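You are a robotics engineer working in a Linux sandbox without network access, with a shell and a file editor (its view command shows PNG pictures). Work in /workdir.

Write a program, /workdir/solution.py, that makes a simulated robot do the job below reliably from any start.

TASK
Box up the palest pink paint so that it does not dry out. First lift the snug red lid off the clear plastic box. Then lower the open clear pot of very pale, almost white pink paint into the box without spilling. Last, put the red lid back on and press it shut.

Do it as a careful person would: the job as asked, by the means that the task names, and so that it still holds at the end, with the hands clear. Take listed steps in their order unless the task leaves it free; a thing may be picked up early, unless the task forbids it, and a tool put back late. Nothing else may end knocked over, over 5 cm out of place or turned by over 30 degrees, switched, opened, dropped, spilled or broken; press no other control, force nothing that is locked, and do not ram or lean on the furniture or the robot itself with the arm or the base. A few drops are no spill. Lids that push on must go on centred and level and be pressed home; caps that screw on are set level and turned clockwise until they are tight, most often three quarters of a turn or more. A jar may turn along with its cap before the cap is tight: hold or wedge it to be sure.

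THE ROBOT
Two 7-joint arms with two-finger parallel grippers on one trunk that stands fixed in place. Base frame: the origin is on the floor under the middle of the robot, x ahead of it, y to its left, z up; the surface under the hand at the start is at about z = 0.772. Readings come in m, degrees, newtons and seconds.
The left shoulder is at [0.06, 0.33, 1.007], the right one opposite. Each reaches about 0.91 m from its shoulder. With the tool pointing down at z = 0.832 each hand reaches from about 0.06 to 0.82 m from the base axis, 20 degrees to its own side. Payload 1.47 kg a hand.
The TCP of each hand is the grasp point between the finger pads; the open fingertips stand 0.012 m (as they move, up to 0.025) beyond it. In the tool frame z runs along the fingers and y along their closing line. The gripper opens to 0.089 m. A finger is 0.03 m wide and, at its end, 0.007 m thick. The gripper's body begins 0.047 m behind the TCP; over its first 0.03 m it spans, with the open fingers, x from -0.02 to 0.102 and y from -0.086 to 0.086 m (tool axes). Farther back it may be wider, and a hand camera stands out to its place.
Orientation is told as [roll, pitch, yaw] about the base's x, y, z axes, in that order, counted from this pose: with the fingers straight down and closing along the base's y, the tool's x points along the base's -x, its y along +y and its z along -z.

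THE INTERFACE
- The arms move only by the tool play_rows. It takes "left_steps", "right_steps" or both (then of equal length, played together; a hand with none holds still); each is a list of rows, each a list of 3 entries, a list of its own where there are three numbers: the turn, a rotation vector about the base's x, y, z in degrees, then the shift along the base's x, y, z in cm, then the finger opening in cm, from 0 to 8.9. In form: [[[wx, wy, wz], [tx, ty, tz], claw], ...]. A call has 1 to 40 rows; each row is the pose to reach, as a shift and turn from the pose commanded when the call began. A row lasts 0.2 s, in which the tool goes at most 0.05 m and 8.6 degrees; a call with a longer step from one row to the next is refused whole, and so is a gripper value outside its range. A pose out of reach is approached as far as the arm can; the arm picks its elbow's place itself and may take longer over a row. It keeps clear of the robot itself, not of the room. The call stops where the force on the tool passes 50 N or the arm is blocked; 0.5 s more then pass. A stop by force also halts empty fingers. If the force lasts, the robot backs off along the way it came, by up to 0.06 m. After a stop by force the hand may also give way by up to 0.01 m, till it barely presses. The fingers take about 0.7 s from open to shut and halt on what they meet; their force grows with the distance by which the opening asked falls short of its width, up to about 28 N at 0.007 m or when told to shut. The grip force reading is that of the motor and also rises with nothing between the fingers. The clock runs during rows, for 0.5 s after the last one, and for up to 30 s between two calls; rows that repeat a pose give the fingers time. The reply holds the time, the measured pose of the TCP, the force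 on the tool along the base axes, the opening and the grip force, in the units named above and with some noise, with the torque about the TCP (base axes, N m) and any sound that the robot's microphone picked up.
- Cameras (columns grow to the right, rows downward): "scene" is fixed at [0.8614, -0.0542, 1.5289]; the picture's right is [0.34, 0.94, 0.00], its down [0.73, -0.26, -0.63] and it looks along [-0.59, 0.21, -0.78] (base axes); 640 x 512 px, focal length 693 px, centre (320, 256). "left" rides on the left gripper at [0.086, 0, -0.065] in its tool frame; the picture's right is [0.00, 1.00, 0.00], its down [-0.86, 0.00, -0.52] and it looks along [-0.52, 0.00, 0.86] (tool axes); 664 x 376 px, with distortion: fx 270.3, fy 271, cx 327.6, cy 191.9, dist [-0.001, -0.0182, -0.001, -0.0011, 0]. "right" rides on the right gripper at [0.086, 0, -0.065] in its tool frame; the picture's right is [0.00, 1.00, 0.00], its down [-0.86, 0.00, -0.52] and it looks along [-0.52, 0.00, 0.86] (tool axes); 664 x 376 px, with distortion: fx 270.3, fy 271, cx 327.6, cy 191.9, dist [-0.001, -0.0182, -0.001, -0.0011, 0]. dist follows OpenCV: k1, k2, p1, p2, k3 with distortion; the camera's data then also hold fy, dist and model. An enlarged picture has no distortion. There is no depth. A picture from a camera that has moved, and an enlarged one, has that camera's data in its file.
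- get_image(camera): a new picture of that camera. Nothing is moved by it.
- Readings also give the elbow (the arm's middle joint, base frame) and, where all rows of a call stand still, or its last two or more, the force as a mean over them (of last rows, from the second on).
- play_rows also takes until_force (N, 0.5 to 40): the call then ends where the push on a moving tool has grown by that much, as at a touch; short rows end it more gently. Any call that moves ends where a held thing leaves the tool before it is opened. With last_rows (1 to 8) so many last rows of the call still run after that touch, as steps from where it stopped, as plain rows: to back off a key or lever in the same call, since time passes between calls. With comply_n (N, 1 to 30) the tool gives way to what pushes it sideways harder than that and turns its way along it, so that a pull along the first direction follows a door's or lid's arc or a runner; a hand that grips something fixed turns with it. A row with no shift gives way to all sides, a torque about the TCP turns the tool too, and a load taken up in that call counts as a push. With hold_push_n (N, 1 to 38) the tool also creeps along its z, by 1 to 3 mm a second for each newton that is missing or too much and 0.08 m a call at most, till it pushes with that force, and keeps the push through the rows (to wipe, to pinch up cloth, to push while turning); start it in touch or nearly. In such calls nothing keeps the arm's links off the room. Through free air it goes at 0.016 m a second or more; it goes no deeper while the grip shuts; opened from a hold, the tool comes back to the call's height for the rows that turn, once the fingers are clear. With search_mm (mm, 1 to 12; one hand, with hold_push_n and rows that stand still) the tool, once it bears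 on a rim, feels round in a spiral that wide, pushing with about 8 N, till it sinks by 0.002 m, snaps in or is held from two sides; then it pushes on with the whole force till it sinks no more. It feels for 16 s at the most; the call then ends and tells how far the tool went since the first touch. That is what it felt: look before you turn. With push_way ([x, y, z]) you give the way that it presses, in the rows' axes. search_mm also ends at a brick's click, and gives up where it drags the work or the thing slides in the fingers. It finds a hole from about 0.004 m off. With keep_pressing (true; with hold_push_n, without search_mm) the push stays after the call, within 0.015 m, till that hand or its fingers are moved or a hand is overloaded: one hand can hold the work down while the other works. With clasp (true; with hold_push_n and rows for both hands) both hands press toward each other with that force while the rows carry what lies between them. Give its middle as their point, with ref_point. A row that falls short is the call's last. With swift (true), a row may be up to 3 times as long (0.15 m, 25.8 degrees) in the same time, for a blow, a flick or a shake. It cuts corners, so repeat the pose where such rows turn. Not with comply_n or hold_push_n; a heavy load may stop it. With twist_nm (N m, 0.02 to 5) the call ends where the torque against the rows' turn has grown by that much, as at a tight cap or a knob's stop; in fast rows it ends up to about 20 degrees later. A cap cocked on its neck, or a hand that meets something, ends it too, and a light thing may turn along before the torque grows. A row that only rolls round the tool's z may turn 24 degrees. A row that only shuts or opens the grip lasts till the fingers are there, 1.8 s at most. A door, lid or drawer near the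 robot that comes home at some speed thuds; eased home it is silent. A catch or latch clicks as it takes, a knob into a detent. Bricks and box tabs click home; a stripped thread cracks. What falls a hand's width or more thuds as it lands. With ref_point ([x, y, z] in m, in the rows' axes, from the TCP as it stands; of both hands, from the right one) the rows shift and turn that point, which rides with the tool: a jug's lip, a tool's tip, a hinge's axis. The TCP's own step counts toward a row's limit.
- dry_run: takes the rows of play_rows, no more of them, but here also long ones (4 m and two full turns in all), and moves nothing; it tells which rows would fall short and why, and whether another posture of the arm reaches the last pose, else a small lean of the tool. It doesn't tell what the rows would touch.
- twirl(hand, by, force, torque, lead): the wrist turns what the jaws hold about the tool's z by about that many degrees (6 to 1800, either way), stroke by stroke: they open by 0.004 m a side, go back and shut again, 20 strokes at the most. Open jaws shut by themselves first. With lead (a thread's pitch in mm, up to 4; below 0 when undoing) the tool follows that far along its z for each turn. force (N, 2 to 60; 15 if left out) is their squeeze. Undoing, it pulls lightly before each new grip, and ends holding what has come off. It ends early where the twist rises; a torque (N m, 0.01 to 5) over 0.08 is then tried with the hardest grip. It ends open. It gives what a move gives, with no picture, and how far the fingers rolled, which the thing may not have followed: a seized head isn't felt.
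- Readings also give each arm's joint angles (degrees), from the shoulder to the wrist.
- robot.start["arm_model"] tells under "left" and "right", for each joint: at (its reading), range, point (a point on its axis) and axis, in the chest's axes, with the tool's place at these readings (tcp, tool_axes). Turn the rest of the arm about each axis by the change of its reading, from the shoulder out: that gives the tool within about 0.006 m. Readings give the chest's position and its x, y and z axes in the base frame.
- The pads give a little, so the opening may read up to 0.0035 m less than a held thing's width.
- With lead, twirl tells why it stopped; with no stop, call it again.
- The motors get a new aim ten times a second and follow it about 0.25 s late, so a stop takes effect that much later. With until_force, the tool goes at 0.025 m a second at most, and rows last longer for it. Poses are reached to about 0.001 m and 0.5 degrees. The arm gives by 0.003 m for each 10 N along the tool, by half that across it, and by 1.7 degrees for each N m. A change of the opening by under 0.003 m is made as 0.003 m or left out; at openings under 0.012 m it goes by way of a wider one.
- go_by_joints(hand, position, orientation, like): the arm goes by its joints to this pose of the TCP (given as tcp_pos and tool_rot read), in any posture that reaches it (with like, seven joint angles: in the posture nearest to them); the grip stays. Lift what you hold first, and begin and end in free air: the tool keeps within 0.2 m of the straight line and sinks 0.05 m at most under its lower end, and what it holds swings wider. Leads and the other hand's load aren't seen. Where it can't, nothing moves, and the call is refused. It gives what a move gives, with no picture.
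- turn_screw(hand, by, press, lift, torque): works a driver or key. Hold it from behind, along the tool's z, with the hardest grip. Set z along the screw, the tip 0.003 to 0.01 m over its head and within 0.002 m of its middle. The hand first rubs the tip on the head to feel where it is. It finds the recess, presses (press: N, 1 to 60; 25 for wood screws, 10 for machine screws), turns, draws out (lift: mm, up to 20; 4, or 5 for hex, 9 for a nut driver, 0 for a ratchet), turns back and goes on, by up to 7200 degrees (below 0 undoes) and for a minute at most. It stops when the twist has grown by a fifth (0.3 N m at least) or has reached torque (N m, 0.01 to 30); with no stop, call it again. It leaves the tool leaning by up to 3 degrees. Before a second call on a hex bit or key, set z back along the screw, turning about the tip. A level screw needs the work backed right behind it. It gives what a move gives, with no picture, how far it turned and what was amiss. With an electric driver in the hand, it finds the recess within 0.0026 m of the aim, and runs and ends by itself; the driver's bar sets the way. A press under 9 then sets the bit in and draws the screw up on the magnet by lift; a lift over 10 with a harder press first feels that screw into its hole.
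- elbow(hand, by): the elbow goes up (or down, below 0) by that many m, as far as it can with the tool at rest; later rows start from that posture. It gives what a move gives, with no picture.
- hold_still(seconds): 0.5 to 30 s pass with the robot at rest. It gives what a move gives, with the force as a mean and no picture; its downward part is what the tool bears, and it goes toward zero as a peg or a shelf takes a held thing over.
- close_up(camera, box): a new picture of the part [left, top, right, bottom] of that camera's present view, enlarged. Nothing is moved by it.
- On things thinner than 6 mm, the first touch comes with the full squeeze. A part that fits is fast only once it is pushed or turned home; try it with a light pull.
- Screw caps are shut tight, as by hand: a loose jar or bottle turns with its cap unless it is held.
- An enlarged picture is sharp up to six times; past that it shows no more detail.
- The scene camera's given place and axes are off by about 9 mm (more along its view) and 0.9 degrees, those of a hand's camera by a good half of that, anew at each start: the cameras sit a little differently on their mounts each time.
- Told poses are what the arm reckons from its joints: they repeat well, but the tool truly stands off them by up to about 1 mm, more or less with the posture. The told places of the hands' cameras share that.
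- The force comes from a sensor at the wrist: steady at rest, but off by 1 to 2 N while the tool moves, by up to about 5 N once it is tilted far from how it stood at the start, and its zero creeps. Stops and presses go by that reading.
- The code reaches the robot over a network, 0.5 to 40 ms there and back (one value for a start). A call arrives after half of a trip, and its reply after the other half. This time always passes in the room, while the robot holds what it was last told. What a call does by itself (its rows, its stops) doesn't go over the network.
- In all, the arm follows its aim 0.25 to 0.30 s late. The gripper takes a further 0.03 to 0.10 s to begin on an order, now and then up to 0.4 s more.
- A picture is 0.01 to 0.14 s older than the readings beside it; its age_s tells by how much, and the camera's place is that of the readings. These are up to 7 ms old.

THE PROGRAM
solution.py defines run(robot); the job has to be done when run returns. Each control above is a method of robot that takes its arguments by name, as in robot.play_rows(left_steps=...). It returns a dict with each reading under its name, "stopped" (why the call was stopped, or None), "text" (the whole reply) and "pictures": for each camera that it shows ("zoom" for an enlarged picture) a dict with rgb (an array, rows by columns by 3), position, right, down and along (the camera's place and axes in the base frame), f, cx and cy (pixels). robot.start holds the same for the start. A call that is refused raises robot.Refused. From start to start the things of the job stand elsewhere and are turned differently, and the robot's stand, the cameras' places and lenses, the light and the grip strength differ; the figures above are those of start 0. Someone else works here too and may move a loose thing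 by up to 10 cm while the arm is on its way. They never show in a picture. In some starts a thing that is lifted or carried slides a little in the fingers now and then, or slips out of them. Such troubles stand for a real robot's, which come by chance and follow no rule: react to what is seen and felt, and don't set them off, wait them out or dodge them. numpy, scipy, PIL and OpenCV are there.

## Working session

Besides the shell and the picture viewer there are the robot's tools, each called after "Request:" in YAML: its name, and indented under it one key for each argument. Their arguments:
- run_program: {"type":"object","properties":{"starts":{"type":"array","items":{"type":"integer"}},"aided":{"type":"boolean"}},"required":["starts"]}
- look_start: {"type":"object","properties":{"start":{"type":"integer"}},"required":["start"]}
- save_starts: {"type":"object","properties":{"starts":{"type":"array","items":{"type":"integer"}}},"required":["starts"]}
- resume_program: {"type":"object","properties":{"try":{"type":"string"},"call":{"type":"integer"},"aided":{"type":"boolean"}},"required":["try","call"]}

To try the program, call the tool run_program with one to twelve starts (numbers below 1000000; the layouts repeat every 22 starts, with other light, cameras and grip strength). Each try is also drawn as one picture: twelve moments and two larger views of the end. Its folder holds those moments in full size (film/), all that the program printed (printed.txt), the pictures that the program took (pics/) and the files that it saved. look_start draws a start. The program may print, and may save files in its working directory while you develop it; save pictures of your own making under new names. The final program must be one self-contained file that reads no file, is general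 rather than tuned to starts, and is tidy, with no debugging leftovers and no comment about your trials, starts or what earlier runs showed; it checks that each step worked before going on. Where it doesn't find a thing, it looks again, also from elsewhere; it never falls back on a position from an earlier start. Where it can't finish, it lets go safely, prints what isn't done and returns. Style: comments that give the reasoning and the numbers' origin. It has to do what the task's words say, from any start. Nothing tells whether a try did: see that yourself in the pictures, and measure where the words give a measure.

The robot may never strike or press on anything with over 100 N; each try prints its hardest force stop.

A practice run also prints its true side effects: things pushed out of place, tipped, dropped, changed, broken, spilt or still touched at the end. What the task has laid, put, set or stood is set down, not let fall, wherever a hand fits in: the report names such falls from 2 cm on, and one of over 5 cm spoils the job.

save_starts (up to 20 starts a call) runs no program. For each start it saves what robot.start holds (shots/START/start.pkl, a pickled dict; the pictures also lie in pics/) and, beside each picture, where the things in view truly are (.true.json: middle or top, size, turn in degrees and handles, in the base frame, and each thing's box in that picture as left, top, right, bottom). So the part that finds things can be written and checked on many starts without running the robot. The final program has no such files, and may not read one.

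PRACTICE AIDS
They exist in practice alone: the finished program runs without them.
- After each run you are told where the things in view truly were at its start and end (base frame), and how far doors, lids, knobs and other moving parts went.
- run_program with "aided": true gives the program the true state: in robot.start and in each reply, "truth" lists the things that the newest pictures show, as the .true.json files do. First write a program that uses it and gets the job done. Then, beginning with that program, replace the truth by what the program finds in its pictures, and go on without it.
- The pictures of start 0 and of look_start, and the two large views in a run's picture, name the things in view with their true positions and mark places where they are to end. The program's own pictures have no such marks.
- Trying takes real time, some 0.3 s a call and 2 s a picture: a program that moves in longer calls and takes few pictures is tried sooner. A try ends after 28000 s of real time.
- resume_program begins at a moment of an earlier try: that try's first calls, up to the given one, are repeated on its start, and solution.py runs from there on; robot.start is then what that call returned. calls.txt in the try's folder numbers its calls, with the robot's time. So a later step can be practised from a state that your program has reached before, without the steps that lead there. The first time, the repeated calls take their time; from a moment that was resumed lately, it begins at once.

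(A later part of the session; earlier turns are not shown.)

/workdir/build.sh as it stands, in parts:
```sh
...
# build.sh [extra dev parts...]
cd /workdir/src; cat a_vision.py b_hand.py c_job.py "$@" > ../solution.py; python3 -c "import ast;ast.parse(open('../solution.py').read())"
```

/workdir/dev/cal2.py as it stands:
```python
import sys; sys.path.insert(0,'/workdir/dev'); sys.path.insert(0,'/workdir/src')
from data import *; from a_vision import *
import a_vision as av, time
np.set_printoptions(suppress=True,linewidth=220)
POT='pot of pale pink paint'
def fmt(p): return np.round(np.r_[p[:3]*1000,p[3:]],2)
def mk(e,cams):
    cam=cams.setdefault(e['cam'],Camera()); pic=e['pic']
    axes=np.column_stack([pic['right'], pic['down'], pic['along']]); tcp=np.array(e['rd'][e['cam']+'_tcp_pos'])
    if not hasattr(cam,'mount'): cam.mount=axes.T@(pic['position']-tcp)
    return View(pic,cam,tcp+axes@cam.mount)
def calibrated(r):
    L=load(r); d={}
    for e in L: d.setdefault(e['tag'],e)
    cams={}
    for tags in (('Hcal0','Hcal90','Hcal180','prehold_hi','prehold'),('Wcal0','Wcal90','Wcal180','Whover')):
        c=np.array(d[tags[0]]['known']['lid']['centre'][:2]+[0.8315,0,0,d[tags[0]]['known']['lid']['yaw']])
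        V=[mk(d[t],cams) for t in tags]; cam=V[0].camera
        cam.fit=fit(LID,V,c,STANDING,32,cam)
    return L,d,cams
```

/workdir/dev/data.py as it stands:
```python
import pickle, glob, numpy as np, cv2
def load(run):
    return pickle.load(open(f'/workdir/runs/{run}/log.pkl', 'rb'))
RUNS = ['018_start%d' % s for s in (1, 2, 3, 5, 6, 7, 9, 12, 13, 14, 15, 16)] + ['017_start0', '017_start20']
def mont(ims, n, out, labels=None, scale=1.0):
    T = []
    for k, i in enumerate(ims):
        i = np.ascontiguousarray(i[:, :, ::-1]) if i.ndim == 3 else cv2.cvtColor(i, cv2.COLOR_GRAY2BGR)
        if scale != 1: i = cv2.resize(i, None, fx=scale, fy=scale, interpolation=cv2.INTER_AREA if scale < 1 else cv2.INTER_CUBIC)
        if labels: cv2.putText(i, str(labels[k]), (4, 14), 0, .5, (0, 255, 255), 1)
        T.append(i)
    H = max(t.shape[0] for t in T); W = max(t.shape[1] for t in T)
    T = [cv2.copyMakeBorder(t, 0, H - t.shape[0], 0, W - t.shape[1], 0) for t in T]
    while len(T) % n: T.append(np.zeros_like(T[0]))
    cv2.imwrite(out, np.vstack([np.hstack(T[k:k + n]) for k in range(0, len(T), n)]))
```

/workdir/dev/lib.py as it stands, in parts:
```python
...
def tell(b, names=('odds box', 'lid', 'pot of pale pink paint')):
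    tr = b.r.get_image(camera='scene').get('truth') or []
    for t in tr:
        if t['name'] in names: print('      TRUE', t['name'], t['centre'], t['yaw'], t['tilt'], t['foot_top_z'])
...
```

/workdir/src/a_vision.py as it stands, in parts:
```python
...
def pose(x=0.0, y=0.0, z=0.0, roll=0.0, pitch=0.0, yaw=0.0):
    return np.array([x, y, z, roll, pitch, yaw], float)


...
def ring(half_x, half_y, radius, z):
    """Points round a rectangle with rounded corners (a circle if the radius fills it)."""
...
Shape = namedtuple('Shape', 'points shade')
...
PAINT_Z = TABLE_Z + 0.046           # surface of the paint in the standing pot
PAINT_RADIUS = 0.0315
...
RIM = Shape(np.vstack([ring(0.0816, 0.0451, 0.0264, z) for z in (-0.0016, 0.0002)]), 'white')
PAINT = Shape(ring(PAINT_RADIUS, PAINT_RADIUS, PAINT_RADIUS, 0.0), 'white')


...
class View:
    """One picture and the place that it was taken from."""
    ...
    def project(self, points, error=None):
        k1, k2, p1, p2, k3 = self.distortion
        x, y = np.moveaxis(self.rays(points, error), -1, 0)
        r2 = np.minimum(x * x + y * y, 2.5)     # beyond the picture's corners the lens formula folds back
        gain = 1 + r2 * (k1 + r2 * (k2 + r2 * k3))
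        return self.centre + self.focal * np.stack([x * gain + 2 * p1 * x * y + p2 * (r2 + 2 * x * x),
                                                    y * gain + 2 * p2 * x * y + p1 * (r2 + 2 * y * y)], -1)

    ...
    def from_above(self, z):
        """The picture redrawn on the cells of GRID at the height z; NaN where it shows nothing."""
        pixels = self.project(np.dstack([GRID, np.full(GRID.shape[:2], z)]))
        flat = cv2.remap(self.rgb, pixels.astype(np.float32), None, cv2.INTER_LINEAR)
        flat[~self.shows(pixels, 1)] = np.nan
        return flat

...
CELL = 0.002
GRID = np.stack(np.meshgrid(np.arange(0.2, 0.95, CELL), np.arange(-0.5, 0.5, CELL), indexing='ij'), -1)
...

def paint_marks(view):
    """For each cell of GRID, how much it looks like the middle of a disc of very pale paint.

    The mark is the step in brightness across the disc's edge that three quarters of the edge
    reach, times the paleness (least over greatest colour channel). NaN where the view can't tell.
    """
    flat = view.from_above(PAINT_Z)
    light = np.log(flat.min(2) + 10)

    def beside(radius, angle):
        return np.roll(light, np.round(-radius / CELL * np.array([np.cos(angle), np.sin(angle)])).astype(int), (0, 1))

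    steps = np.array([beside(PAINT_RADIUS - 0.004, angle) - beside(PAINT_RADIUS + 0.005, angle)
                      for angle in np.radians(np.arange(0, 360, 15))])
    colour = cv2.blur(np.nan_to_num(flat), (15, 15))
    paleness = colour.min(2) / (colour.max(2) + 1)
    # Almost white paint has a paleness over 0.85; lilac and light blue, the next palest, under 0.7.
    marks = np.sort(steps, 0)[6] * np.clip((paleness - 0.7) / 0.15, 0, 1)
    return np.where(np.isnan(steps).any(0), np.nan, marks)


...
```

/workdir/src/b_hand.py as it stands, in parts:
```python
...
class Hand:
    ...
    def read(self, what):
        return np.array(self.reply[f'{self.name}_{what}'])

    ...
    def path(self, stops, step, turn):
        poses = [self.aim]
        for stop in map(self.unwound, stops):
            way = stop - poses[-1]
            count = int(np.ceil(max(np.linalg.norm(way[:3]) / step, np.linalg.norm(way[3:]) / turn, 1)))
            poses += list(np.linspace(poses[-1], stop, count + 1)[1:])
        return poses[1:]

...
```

```bash
cd /workdir; cat $(ls -d runs/* | tail -1)/trace.txt | cut -c1-190
```

```text
        TRUE odd [0.58, 0.0, 0.802] yaw 0.0 tilt 0
        TRUE pot [0.635, -0.114, 0.799] yaw -95.0 tilt 0
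        TRUE lid [0.58, 0.0, 0.831] yaw 0.0 tilt 0
  1   1.9 spot_box r [500.5 -360.3 1049.5 0.0 0.1 -89.9] F [-0.3, 0.0, 0.1] w 0.0888    [3.5, -7.4, -7.0, 111.4, -0.8, 75.9, -93.4]
  2   4.1 spot_box l [499.8 360.0 1049.8 0.0 -0.1 90.1] F [0.2, 0.1, 0.0] w 0.0888    [2.9, -7.5, -6.3, 111.5, -1.0, 76.0, -93.0]
      find_lid spot_box 0 ('[562.9 -57.6 784.6 11.8 5.0 -3.6]', 0.82, '[0.9 2.1 2.5 0.3 1.1 1.0]')
  4   7.5 calibrate l [533.2 -8.0 1002.1 0.0 0.0 -0.1] F [0.3, 0.0, 0.0] w 0.0888    
      find_lid calibrate 1 ('[580.5 4.4 828.2 0.5 0.6 0.2]', 1.0, '[0.3 0.1 0.5 0.8 0.4 0.2]')
  6  10.7 calibrate l [580.4 -25.8 1001.7 0.1 0.0 89.9] F [0.3, -0.1, -0.2] w 0.0888    
      find_lid calibrate 2 ('[575.6 -0.4 828.9 -0.7 0.6 0.5]', 1.0, '[0.3 0.1 0.4 0.5 0.5 0.3]')
  8  14.1 calibrate l [545.6 0.2 1002.5 0.1 20.0 -179.9] F [0.1, -0.4, -0.2] w 0.0888    
      find_lid calibrate 3 ('[580.8 -5.5 828.7 -0.3 0.6 0.1]', 1.0, '[0.3 0.2 0.3 1.3 0.8 0.1]')
      fit calibrate 3 LID [580.1 -0.6 830.6 -0.0 0.0 -0.3] vs guess [-0.4 -0.3 -0.9 -0.0 0.0 -0.6] [1. 1. 1.] cam [-3.3 -1.4 -2.0 -0.5 -0.4 0.4]
 10  17.8 survey l [499.9 360.4 1050.8 -0.1 0.0 90.2] F [0.0, 0.0, 0.1] w 0.0888    [8.3, -7.7, -11.4, 111.4, -1.5, 76.1, -92.5]
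 11  20.8 calibrate r [550.4 -50.7 1001.4 0.0 0.1 0.0] F [-0.2, 0.0, 0.2] w 0.0888    
      find_lid calibrate 4 ('[576.5 3.4 826.5 0.2 0.8 -0.1]', 1.0, '[0.3 0.2 0.5 0.8 0.4 0.2]')
 13  23.9 calibrate r [576.6 33.5 1001.8 -0.2 -0.1 -90.3] F [-0.1, 0.3, -0.2] w 0.0888    
      find_lid calibrate 5 ('[582.6 1.0 825.9 1.3 0.2 -0.0]', 1.0, '[0.3 0.2 0.4 0.5 0.5 0.3]')
 15  27.4 calibrate r [552.5 0.8 1002.6 0.0 19.9 180.0] F [-0.1, 0.2, 0.1] w 0.0888    
      find_lid calibrate 6 ('[582.6 -4.8 827.1 0.9 -0.1 -0.1]', 1.0, '[0.3 0.2 0.4 1.3 0.7 0.2]')
      fit calibrate 6 LID [578.5 -0.7 832.4 0.0 0.0 -0.0] vs guess [-4.1 -1.6 0.9 0.0 0.0 0.0] [1. 1. 1.] cam [-3.8 1.4 -4.7 -0.7 -0.1 -0.0]
 17  31.1 survey r [500.3 -359.5 1050.1 0.1 0.1 -90.0] F [-0.1, 0.1, 0.0] w 0.0888    [3.7, -7.6, -7.1, 111.5, -0.9, 75.9, -93.2]
      fit survey 6 PAINT [634.2 -114.5 818.0 0.0 0.0 0.0] vs guess [-1.8 1.5 0.0 0.0 0.0 0.0] [0.61 0.64 0.65 0.3  0.69 0.7 ] 
 18  34.8 locate_lid l [563.6 -1.2 1003.8 -0.2 14.9 179.9] F [-0.1, 0.0, -0.1] w 0.0888    
      find_lid locate_lid 7 ('[581.0 -0.9 830.6 -0.0 0.7 -0.4]', 1.0, '[0.2 0.1 0.4 1.2 0.6 0.1]')
 20  37.2 hold_box l [461.3 -1.1 920.1 0.0 68.0 179.3] F [-0.1, -0.6, -0.3] w 0.0888    
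      fit lid_still_there 8 LID [581.4 -0.5 830.6 0.0 0.1 -0.4] vs guess [0.4 0.4 -0.9 0.0 0.1 -0.0] [0.99] 
 22  38.4 hold_box l [469.6 0.0 816.2 -0.2 68.0 179.2] F [-0.3, -0.9, -0.4] w 0.0888    
      fit lid_still_there 9 LID [582.4 -1.3 831.1 0.0 0.3 -0.4] vs guess [1.0 -0.9 0.4 0.0 0.2 -0.0] [0.99] 
 24  41.4 hold_box l [522.5 -1.0 797.8 -0.4 67.9 179.0] F [-0.6, -0.6, -0.2] w 0.0888    
 25  42.7 hold_box l [522.1 -1.1 798.0 -0.5 67.9 178.9] F [-0.7, -0.5, 0.0] w 0.0784    
      fit lid_still_there 10 LID [583.0 -1.3 832.5 0.0 0.4 -0.2] vs guess [0.6 0.1 1.5 0.0 0.1 0.2] [0.93] 
 27  46.0 tie_cameras r [568.1 -2.5 1004.1 0.0 14.7 179.9] F [-0.2, -0.2, 0.5] w 0.0888    
 29  47.3 tie_cameras r [563.0 -45.4 912.0 -0.2 -0.6 179.8] F [-0.4, -0.1, 0.0] w 0.0241    
      fit tie_cameras 13 LID [579.5 -2.1 830.7 0.1 0.4 0.2] vs guess [-3.5 -0.8 -1.8 0.0 -0.0 0.4] [0.68 0.92] 
      fit tie_cameras 13 LID [579.5 -2.1 830.7 0.1 0.4 0.2] vs guess [0.0 0.0 0.0 0.0 0.0 0.0] [0.96] cam [-2.2 2.8 -2.7 -0.3 -0.5 -0.0]
      fit tie_cameras 13 PAINT [633.7 -114.5 818.0 0.0 0.0 0.0] vs guess [-0.3 -0.5 0.0 0.0 0.0 0.0] [0.68 0.33 0.24] 
 32  48.8 pinch_lid r [549.5 -46.1 910.8 -0.2 -0.4 -179.7] F [-0.3, -0.1, 0.3] w 0.0241    
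      fit lid_still_there 14 LID [580.3 -1.5 831.1 0.1 0.4 0.2] vs guess [0.9 0.6 0.4 0.0 0.0 0.0] [0.93] 
 34  49.8 pinch_lid r [550.0 -45.1 870.2 -0.2 -0.4 -179.7] F [-0.1, 0.3, -0.1] w 0.0241    
 35  51.8 pinch_lid r [550.4 -45.0 861.1 -0.2 -0.4 -179.7] F [-0.6, 0.1, 1.1] w 0.0241 STOP stopped in row 7 (right hand): the force on t   
 36  52.9 pinch_lid r [550.2 -44.6 861.2 -0.3 -0.4 -179.7] F [-1.4, 1.0, 1.5] w 0.012    
 37  53.9 pull_lid_off r [550.2 -44.5 861.2 -0.3 -0.4 -179.8] F [-1.1, 2.0, 0.3] w 0.012    
 38  55.2 pull_lid_off l [522.5 -2.1 797.9 -0.5 68.1 178.9] F [-1.6, -1.7, 6.3] w 0.0784    
 39  57.5 pull_lid_off r [550.4 -45.4 884.9 -0.2 -0.5 -179.7] F [-0.3, 0.1, -0.4] w 0.012   HEARD pop 
        TRUE lid [0.581, -0.002, 0.855] yaw 0.0 tilt 0
 40  58.3 pull_lid_off l [522.7 -0.7 797.8 -0.4 68.0 179.0] F [-0.3, -0.7, 0.4] w 0.0784    
 41  60.6 take_lid_off r [546.8 89.4 825.1 -0.2 3.3 -179.9] F [-0.4, -0.2, 0.0] w 0.012    
        TRUE lid [0.579, 0.133, 0.798] yaw 0.0 tilt 4
 42  62.9 take_lid_off r [546.8 89.1 813.4 -0.2 3.2 -179.9] F [-0.5, 0.0, 0.9] w 0.012 STOP stopped in row 9 (right hand): the force on t   
        TRUE lid [0.579, 0.133, 0.786] yaw 0.0 tilt 4
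 43  64.1 drop_grip r [546.8 89.1 813.4 -0.2 3.2 -179.9] F [-0.3, 0.0, 0.3] w 0.022    
 44  65.2 drop_grip r [547.0 89.1 843.9 -0.2 3.2 -179.9] F [0.1, 0.5, -0.4] w 0.022    
 45  66.9 locate_lid r [565.0 133.4 982.0 0.2 15.1 -179.9] F [-0.1, -0.1, 0.0] w 0.022    
      find_lid locate_lid 15 ('[578.1 131.2 787.6 1.3 -3.5 -0.1]', 0.92, '[0.2 0.2 0.6 1.8 0.6 0.2]')
      fit measure_box 16 RIM [579.6 -2.0 830.9 -0.1 0.5 0.1] vs guess [0.1 0.1 0.1 -0.1 0.1 -0.1] [0.96] 
 49  70.3 grip_pot r [633.3 -113.9 930.1 0.0 0.1 -89.6] F [0.2, 0.6, 0.0] w 0.0888    
      fit grip_pot 17 PAINT [634.3 -113.8 818.0 0.0 0.0 0.0] vs guess [-1.7 2.2 0.0 0.0 0.0 0.0] [0.72] 
 51  72.2 grip_pot r [635.4 -114.5 870.7 0.1 0.0 -89.8] F [-0.2, 0.2, 0.0] w 0.0888    
      fit grip_pot 18 PAINT [637.7 -112.3 818.0 0.0 0.0 0.0] vs guess [-2.3 -0.3 0.0 0.0 0.0 0.0] [0.23] 
      NO PAINT grip_pot 18
 53  74.2 put_pot_in r [634.7 -113.7 959.0 0.0 0.0 -89.8] F [-0.4, 0.1, 0.1] w 0.0888    
      NO PAINT put_pot_in 20
 56  76.7 search_pot r [620.1 -87.8 1017.5 0.3 0.0 -60.2] F [-0.1, 0.2, 0.0] w 0.0888    
 58  79.1 search_pot r [627.7 -126.9 1020.1 0.3 15.1 -119.9] F [-0.3, 0.4, 0.2] w 0.0888    
      fit search_pot 22 PAINT [634.0 -114.2 818.0 0.0 0.0 0.0] vs guess [-0.0 1.8 0.0 0.0 0.0 0.0] [0.79 0.31] 
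 61  81.0 grip_pot r [634.6 -114.1 930.4 -0.1 -0.1 -89.7] F [-0.2, 0.2, 0.0] w 0.0888    
      fit grip_pot 23 PAINT [633.9 -113.5 818.0 0.0 0.0 0.0] vs guess [-2.1 2.5 0.0 0.0 0.0 0.0] [0.79] 
 63  82.1 grip_pot r [635.3 -112.5 870.7 0.0 0.0 -89.8] F [-0.4, 0.2, 0.3] w 0.0888    
      fit grip_pot 24 PAINT [638.0 -112.1 818.0 0.0 0.0 0.0] vs guess [-2.0 -0.1 0.0 0.0 0.0 0.0] [0.18] 
      NO PAINT grip_pot 24
 65  84.2 put_pot_in r [634.3 -112.6 959.3 -0.1 -0.1 -89.8] F [0.0, 0.0, -0.1] w 0.0888    
      NO PAINT put_pot_in 26
 68  86.6 search_pot r [619.5 -86.7 1018.3 0.2 0.0 -59.9] F [-0.1, 0.3, 0.1] w 0.0888    
 70  89.0 search_pot r [627.2 -126.3 1020.6 0.1 14.9 -120.0] F [-0.6, -0.1, 0.2] w 0.0888    
      fit search_pot 28 PAINT [634.2 -114.3 818.0 0.0 0.0 0.0] vs guess [0.2 1.7 0.0 0.0 0.0 0.0] [0.76 0.35] 
 73  90.9 grip_pot r [634.9 -113.5 929.4 0.0 0.0 -89.7] F [-0.2, 0.0, 0.0] w 0.0888    
      fit grip_pot 29 PAINT [634.0 -113.5 818.0 0.0 0.0 0.0] vs guess [-6.0 0.5 0.0 0.0 0.0 0.0] [0.78] 
 75  92.2 grip_pot r [633.7 -113.0 869.4 0.0 0.0 -89.8] F [-0.4, 0.0, -0.5] w 0.0888    
      fit grip_pot 30 PAINT [636.2 -112.2 818.0 0.0 0.0 0.0] vs guess [-3.8 -0.2 0.0 0.0 0.0 0.0] [0.29] 
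      NO PAINT grip_pot 30
 77  93.5 put_pot_in r [633.8 -113.4 958.9 0.0 0.0 -89.8] F [-0.3, 0.1, -0.4] w 0.0888    
      NO PAINT put_pot_in 32
 80  95.1 search_pot r [619.3 -87.2 1017.2 -0.1 -0.2 -59.7] F [0.3, 0.0, -0.3] w 0.0888    
 82  97.4 search_pot r [627.5 -126.9 1019.5 0.0 14.8 -120.1] F [-0.5, -0.2, 0.1] w 0.0888    
      fit search_pot 34 PAINT [634.0 -114.3 818.0 0.0 0.0 0.0] vs guess [0.0 1.7 0.0 0.0 0.0 0.0] [0.74 0.32] 
 85  99.3 grip_pot r [634.5 -113.8 929.8 0.2 0.0 -89.8] F [0.0, -0.2, 0.1] w 0.0888    
      fit grip_pot 35 PAINT [633.6 -114.1 818.0 0.0 0.0 0.0] vs guess [-0.4 -0.1 0.0 0.0 0.0 0.0] [0.78] 
 87 100.4 grip_pot r [634.5 -113.2 870.2 0.3 -0.1 -89.8] F [0.0, 0.1, 0.5] w 0.0888    
      fit grip_pot 36 PAINT [634.5 -113.6 818.0 0.0 0.0 0.0] vs guess [-3.5 0.4 0.0 0.0 0.0 0.0] [0.61] 
 89 103.8 grip_pot r [634.9 -113.2 804.4 0.2 -0.1 -89.8] F [-0.1, 0.0, 0.1] w 0.0888    
 90 105.1 grip_pot r [634.8 -113.2 804.9 0.3 -0.1 -89.8] F [-0.2, -0.3, 0.4] w 0.0647    
 91 109.0 lower_pot_in r [592.2 -1.9 880.4 0.2 -0.1 -89.8] F [0.0, -0.1, -1.3] w 0.0647    
        TRUE pot [0.592, -0.003, 0.875] yaw -95.0 tilt 0
 92 112.9 lower_pot_in r [593.0 -1.8 808.9 0.3 -0.1 -89.8] F [-0.6, -0.1, 0.2] w 0.0647 STOP stopped in row 17 (right hand): the force on    
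        TRUE pot [0.593, -0.002, 0.803] yaw -95.0 tilt 0
 93 114.1 lower_pot_in r [592.4 -1.6 808.6 0.3 -0.1 -89.8] F [-0.1, -0.1, 0.0] w 0.0824    
 94 115.4 lower_pot_in r [592.1 -1.9 869.3 0.2 0.0 -89.8] F [0.0, -0.1, -0.2] w 0.0824    
 95 116.5 put_pot_in r [591.8 -2.3 960.0 0.2 0.0 -89.8] F [0.0, -0.1, -0.5] w 0.0888    
      fit put_pot_in 38 PAINT [593.6 -4.4 818.0 0.0 0.0 0.0] vs guess [-2.4 -0.4 0.0 0.0 0.0 0.0] [0.32 0.18] 
      fit measure_box 39 RIM [579.5 -2.0 830.7 -0.1 0.4 0.1] vs guess [-0.0 0.0 -0.1 -0.1 -0.1 0.0] [0.97] 
 99 120.0 locate_lid r [562.5 131.0 982.3 -0.2 15.1 -180.0] F [-0.3, 0.1, 0.1] w 0.0888    
      find_lid locate_lid 40 ('[577.7 131.5 787.2 0.1 -3.8 -0.1]', 1.0, '[0.2 0.2 0.5 1.3 0.6 0.2]')
101 121.8 pinch_lid r [571.6 88.3 867.0 -0.3 3.7 179.9] F [-0.2, 0.0, -0.4] w 0.0241    
      fit lid_still_there 41 LID [578.7 130.9 784.2 0.5 -2.7 0.1] vs guess [0.8 -0.6 -3.1 0.4 1.0 0.1] [0.92] 
103 122.8 pinch_lid r [576.3 87.9 823.0 -0.6 3.0 179.9] F [0.1, 0.2, 0.3] w 0.0241    
104 124.6 pinch_lid r [577.0 88.5 814.8 -0.6 3.0 179.9] F [-0.2, -0.1, 0.7] w 0.0241 STOP stopped in row 7 (right hand): the force on t   
105 125.8 pinch_lid r [576.4 87.4 814.9 -0.6 3.1 179.9] F [-0.2, 0.1, 0.4] w 0.012    
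106 128.5 lay_lid_on r [578.9 -44.8 889.3 0.0 -0.4 -180.0] F [0.1, -0.2, -0.3] w 0.012    
        TRUE lid [0.58, -0.002, 0.859] yaw 0.0 tilt 0
107 129.2 align_lid r [579.1 -44.6 889.3 0.0 -0.4 -180.0] F [0.2, -0.1, -0.2] w 0.012    
      fit align_lid 43 LID [579.2 -2.4 859.3 -0.5 0.1 0.1] vs guess [-0.6 -0.5 0.6 -0.4 -0.3 -0.0] [0.61 0.72] 
110 130.2 align_lid r [580.1 -44.5 889.0 -0.6 -0.6 -180.0] F [0.1, 0.1, -0.3] w 0.012    
      fit align_lid 45 LID [579.9 -2.0 859.5 0.2 0.3 0.2] vs guess [0.2 -0.1 0.8 0.3 -0.2 0.1] [0.52 0.65] 
113 131.3 align_lid r [580.0 -44.3 873.7 -0.2 -0.8 -180.0] F [0.1, 0.2, -0.2] w 0.012    
        TRUE lid [0.58, -0.001, 0.844] yaw 0.0 tilt 0
      fit align_lid 47 LID [579.5 -2.1 843.6 0.1 0.7 0.1] vs guess [-0.1 -0.2 -0.1 0.2 0.2 -0.0] [0.61 0.76] 
116 132.6 lay_lid_on r [579.9 -43.9 864.6 -0.2 -0.8 -180.0] F [0.2, 0.1, -0.3] w 0.012    
        TRUE lid [0.58, -0.001, 0.835] yaw 0.0 tilt 0
117 133.7 drop_grip r [579.8 -43.9 864.6 0.0 -0.4 -180.0] F [0.3, 0.1, 0.1] w 0.022    
118 134.8 drop_grip r [580.0 -43.5 894.9 0.0 -0.3 -180.0] F [0.3, 0.0, 0.1] w 0.022    
      fit lid_lies_in_seat 49 LID [579.5 -2.2 832.0 -0.1 0.4 0.2] vs guess [0.0 -0.2 -0.7 0.0 -0.0 0.1] [0.82 0.91] 
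121 136.5 press_lid r [579.5 -2.4 885.8 0.1 -0.5 -179.8] F [-0.2, 0.1, 0.1] w 0.0    
122 137.2 press_lid r [579.7 -2.4 870.2 0.0 -0.5 -179.8] F [0.1, 0.2, 0.0] w 0.0    
123 139.0 press_lid r [579.2 -2.2 861.4 0.1 -0.5 -179.8] F [0.1, 0.1, 0.5] w 0.0 STOP stopped in row 6 (right hand): the force on t   
124 140.4 press_lid r [579.5 -1.9 861.0 -0.1 -0.3 -179.7] F [-1.6, -0.7, 7.2] w 0.0    
        TRUE lid [0.581, 0.0, 0.832] yaw 0.0 tilt 0
125 141.7 press_lid r [580.1 -1.9 860.9 -0.1 -0.2 -179.8] F [-5.0, -2.9, 14.7] w 0.0    
126 143.1 press_lid r [580.5 -1.6 860.7 -0.1 -0.1 -179.7] F [-7.5, -4.9, 20.5] w 0.0    
127 144.4 press_lid r [580.5 -1.2 859.6 -0.3 0.0 -179.7] F [-8.8, -5.0, 25.5] w 0.0   HEARD snap 
128 146.2 press_lid r [579.7 -2.0 900.7 0.0 -0.5 -179.8] F [0.2, 0.0, -0.1] w 0.0    
      fit press_lid 51 LID [579.5 -2.1 830.7 0.0 0.4 0.1] vs guess [-0.1 -0.1 -0.0 0.1 -0.0 0.0] [0.43 0.97] 
131 147.4 let_go r [579.4 -2.2 999.5 0.0 -0.5 -179.8] F [0.3, 0.0, 0.0] w 0.0    
132 150.6 let_go r [499.9 -360.3 1050.2 0.0 0.1 -90.0] F [-0.2, -0.1, 0.0] w 0.0    [1.7, -7.5, -5.3, 111.5, -0.6, 76.0, -93.4]
133 151.8 release_box l [522.0 -1.5 797.9 -0.3 67.8 179.1] F [-0.6, -0.5, -0.2] w 0.0888    
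134 154.1 release_box l [462.8 -1.5 919.5 -0.2 67.7 179.1] F [-0.5, -0.7, -0.3] w 0.0888    
```

```bash
cd /workdir/dev && cat > show.py <<'E'
import sys; sys.path.insert(0,'/workdir/dev')
from data import *
L=load(sys.argv[1]); idx=[int(a) for a in sys.argv[4:]] or range(len(L))
mont([L[i]['pic']['rgb'] for i in idx],int(sys.argv[2]),'/tmp/m.png',['%d %s'%(i,L[i]['tag']) for i in idx],float(sys.argv[3]))
E
python3 show.py 020_start3 4 0.7 1 2 3 11 12 13 14 15 17 18 37 41 44 45 46 47 48 49 50 51
```

```text
(no output)
```

View /tmp/m.png

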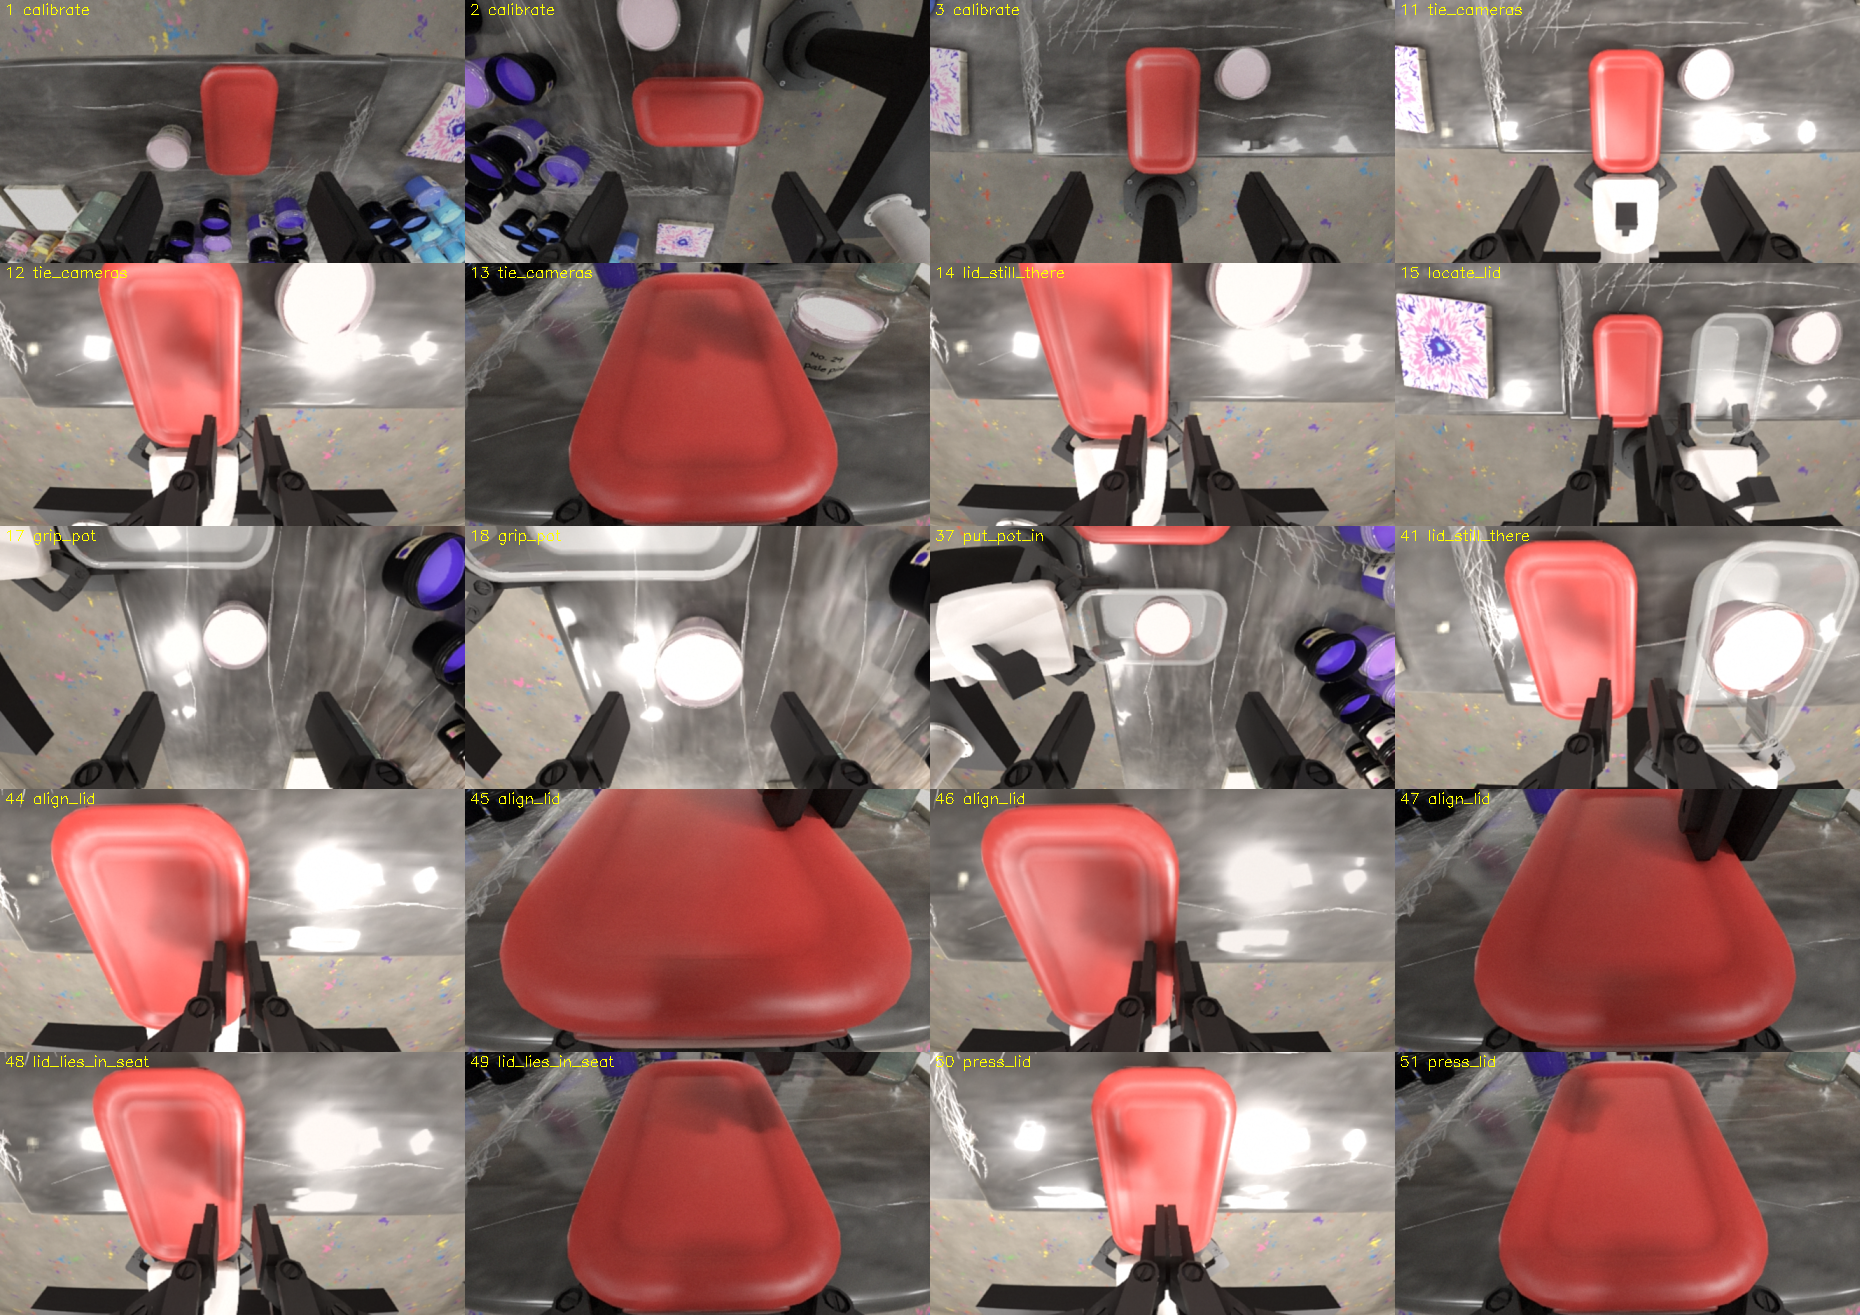

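```bash
cd /workdir/src && python3 - <<'E'
s=open('a_vision.py').read()
a=s.index("def paint_marks"); 
s=s[:a]+'''ROUND = np.array([(np.cos(angle), np.sin(angle)) for angle in np.radians(np.arange(0, 360, 10))])


def paint_marks(view):
    """For each cell of GRID, how much it looks like the middle of a disc of very pale paint.

    The mark is the step in log brightness across the disc's edge that three quarters of the edge
    reach, weighted by the paleness (least over greatest colour channel). NaN where the view can't tell.
    """
    flat = view.from_above(PAINT_Z)
    light = np.log(flat.min(2) + 10)
    inside, outside = (np.array([np.roll(light, cells, (0, 1)) for cells in np.round(ROUND * radius / CELL).astype(int)])
                       for radius in (PAINT_RADIUS - 0.004, PAINT_RADIUS + 0.005))
    colour = cv2.blur(np.nan_to_num(flat), (15, 15))
    paleness = colour.min(2) / (colour.max(2) + 1)
    # Almost white paint has a paleness over 0.85; lilac and light blue, the next palest, under 0.7.
    marks = np.sort(inside - outside, 0)[len(ROUND) // 4] * np.clip((paleness - 0.7) / 0.15, 0, 1)
    return np.where(np.isnan(outside).any(0), np.nan, marks)


def paint_sharpness(view, middles, z):
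    """For each middle, the share of the paint's edge along which it gets darker within 1.5 mm either way."""
    inside, outside = (np.log(10 + map_coordinates(view.shades['white'], view.project(np.dstack(
        [middles[:, None] + ROUND * radius, np.full((len(middles), len(ROUND)), z)])).T[::-1], order=1, mode='nearest'))
        for radius in (PAINT_RADIUS - 0.0015, PAINT_RADIUS + 0.0015))
    return np.tanh((inside - outside) / 0.12).mean(0)


def find_paint(views, near, within, z=PAINT_Z):
    """Pose of the palest paint's surface in an upright pot within that distance of a place, or None.

    Glare on the steel table is white and round too, but it shifts from view to view, so marks are averaged.
    """
    marks = np.array([paint_marks(view) for view in views])
    mean = np.nansum(marks, 0) / np.maximum(np.isfinite(marks).sum(0), min(2, len(views)))
    mean[np.linalg.norm(GRID - near[:2], axis=2) > within] = 0
    cell = np.unravel_index(np.argmax(mean), mean.shape)
    middles = GRID[cell] + np.mgrid[-0.008:0.0081:0.0005, -0.008:0.0081:0.0005].reshape(2, -1).T
    sharpness = np.mean([paint_sharpness(view, middles, z) for view, mark in zip(views, marks) if mark[cell] >= mean[cell] / 2] or [[0]], 0)
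    find_paint.info = (mean[cell], sharpness.max())
    if mean[cell] < 0.15 or sharpness.max() < 0.4:
        return None
    return pose(*middles[np.argmax(sharpness)], z)
'''
s=s.replace("PAINT = Shape(ring(PAINT_RADIUS, PAINT_RADIUS, PAINT_RADIUS, 0.0), 'white')\n","")
open('a_vision.py','w').write(s)
E
cd ../dev && python3 - <<'E'
s=open('cal2.py').read()
a=s.index("    axes=np.column"); b=s.index("def calibrated")
s=s[:a]+"    return View(pic,cam)\n"+s[b:]
open('cal2.py','w').write(s)
E
cat > t9.py <<'E'
from cal2 import *
tags=('Wcal0','pot90','pothover','potlow','filled90','filledH')
print(tags)
for r in RUNS:
    L,d,cams=calibrated(r)
    s=''
    for t in tags:
        p=np.array(d[t]['known'][POT]['centre']); v=mk(d[t],cams)
        f=find_paint([v],p,0.1,PAINT_Z+(0.004 if 'fill' in t else 0))
        s+=' | %s %.2f %.2f'%(('%4.1f %4.1f'%tuple(1000*(f[:2]-p[:2])) if f is not None else '   None  '),*find_paint.info)
    # false alarms: search round a place where the pot is not
    fa=[]
    for t in ('pothover','potlow','lidlook','Whover','openH'):
        v=mk(d[t],cams); p=np.array(d[t]['known'][POT]['centre']); best=(0,0)
        for a in range(0,360,60):
            f=find_paint([v],p+0.12*np.array([np.cos(np.radians(a)),np.sin(np.radians(a)),0]),0.08)
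            if find_paint.info[0]>0.12: best=max(best,find_paint.info[::-1])
        fa.append(np.round(best[::-1],2).tolist())
    print(r[4:].ljust(8),s,[x for x in fa if x[0]])
E
python3 t9.py
```

```text
('Wcal0', 'pot90', 'pothover', 'potlow', 'filled90', 'filledH')
start1    |  0.5  2.0 0.40 0.92 | -0.5  2.0 0.52 0.95 |  0.5  2.0 0.47 0.95 |  0.0  1.0 0.28 0.81 |  0.0  1.5 0.30 0.99 | -3.0  0.5 0.37 0.97 [[0.13, 0.52], [0.13, 0.54]]
start2    |  3.5 -1.0 0.41 0.92 |  2.5 -1.0 0.53 0.98 |  2.0 -0.5 0.42 0.84 |  2.0 -0.5 0.40 0.93 |  1.5 -0.5 0.38 1.00 | -2.5  0.0 0.56 0.99 [[0.12, 0.54], [0.13, 0.59], [0.16, 0.51], [0.13, 0.51]]
start3    |  0.5  0.0 0.48 0.88 | -1.5  2.0 0.55 0.96 | -1.5  0.0 0.45 0.97 | -1.0 -1.5 0.22 0.81 | -1.5  0.0 0.32 1.00 |  1.0  0.5 0.38 0.96 []
start5    |  1.5 -3.0 0.46 0.96 |  0.0 -2.0 0.46 0.98 |  0.0 -0.5 0.35 0.84 |  0.0  1.0 0.32 0.88 |  0.0 -0.5 0.31 0.99 | -1.5  0.0 0.46 0.99 [[0.13, 0.56], [0.14, 0.45]]
start6    |  1.5  0.0 0.45 0.87 |  0.0  0.5 0.60 0.98 | -0.5  0.0 0.60 0.98 |  0.5  1.0 0.38 0.87 |  0.0 -0.5 0.47 1.00 |  1.0  1.5 0.47 0.98 [[0.13, 0.52], [0.12, 0.49]]
start7    |  0.0  0.5 0.35 0.88 |  0.5  1.0 0.55 0.98 |  0.0  0.0 0.52 0.98 |  2.0 -0.5 0.43 0.96 |  1.5 -0.5 0.51 1.00 |  2.0 -1.0 0.46 0.93 []
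start9    |  1.5 -0.5 0.48 0.97 |  1.0  0.5 0.51 0.99 |  0.5  0.0 0.50 0.98 |  1.0  1.0 0.33 0.90 |  0.5  0.0 0.48 1.00 | -0.5  0.0 0.41 0.99 []
start12   |  1.5 -0.5 0.37 0.93 |  1.5  0.5 0.63 0.98 |  2.0  0.5 0.55 0.95 |  1.5  0.0 0.43 0.96 | -0.5  0.5 0.57 1.00 |  0.5 -0.5 0.38 0.95 [[0.14, 0.53], [0.15, 0.55]]
start13   |  0.0  0.5 0.60 0.98 |  0.5  0.5 0.60 0.98 |  0.0 -0.5 0.62 0.98 |  0.0  0.0 0.38 0.87 | -0.5 -1.0 0.51 1.00 | -1.0  0.0 0.44 0.96 []
start14   | -1.5 -2.0 0.43 0.95 |  1.0  0.0 0.52 0.93 | -0.5  0.5 0.46 0.95 |  0.0  0.0 0.25 0.86 | -0.5 -0.5 0.22 0.98 | -1.5  0.0 0.44 0.98 [[0.12, 0.42]]
start15   |  0.5  1.0 0.60 0.98 | -0.5  1.0 0.54 0.99 |  0.5  1.0 0.59 0.96 |  0.5  0.5 0.37 0.90 |  0.5  1.0 0.49 1.00 | -1.0  2.0 0.34 0.98 []
start16   | -1.0 -0.5 0.47 0.93 |  0.0 -1.0 0.66 1.00 | -0.5 -1.5 0.58 0.96 | -0.5 -1.5 0.48 0.94 | -0.5 -2.0 0.49 0.99 | -1.5 -1.5 0.30 0.92 [[0.15, 0.54], [0.17, 0.57]]
start0    | -1.5  2.5 0.36 0.88 |  0.0  1.0 0.59 0.96 |  1.5  1.5 0.55 0.97 |  1.5  2.0 0.37 0.89 |  0.5  1.5 0.49 1.00 |  1.0  0.5 0.44 0.99 [[0.13, 0.52]]
start20   | -0.5  2.5 0.43 0.92 | -2.0  3.0 0.65 0.94 | -0.5  2.5 0.60 0.97 | -1.0  0.5 0.44 0.94 | -2.0  1.5 0.39 1.00 | -2.0 -1.5 0.41 0.96 [[0.14, 0.64], [0.14, 0.49]]
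```

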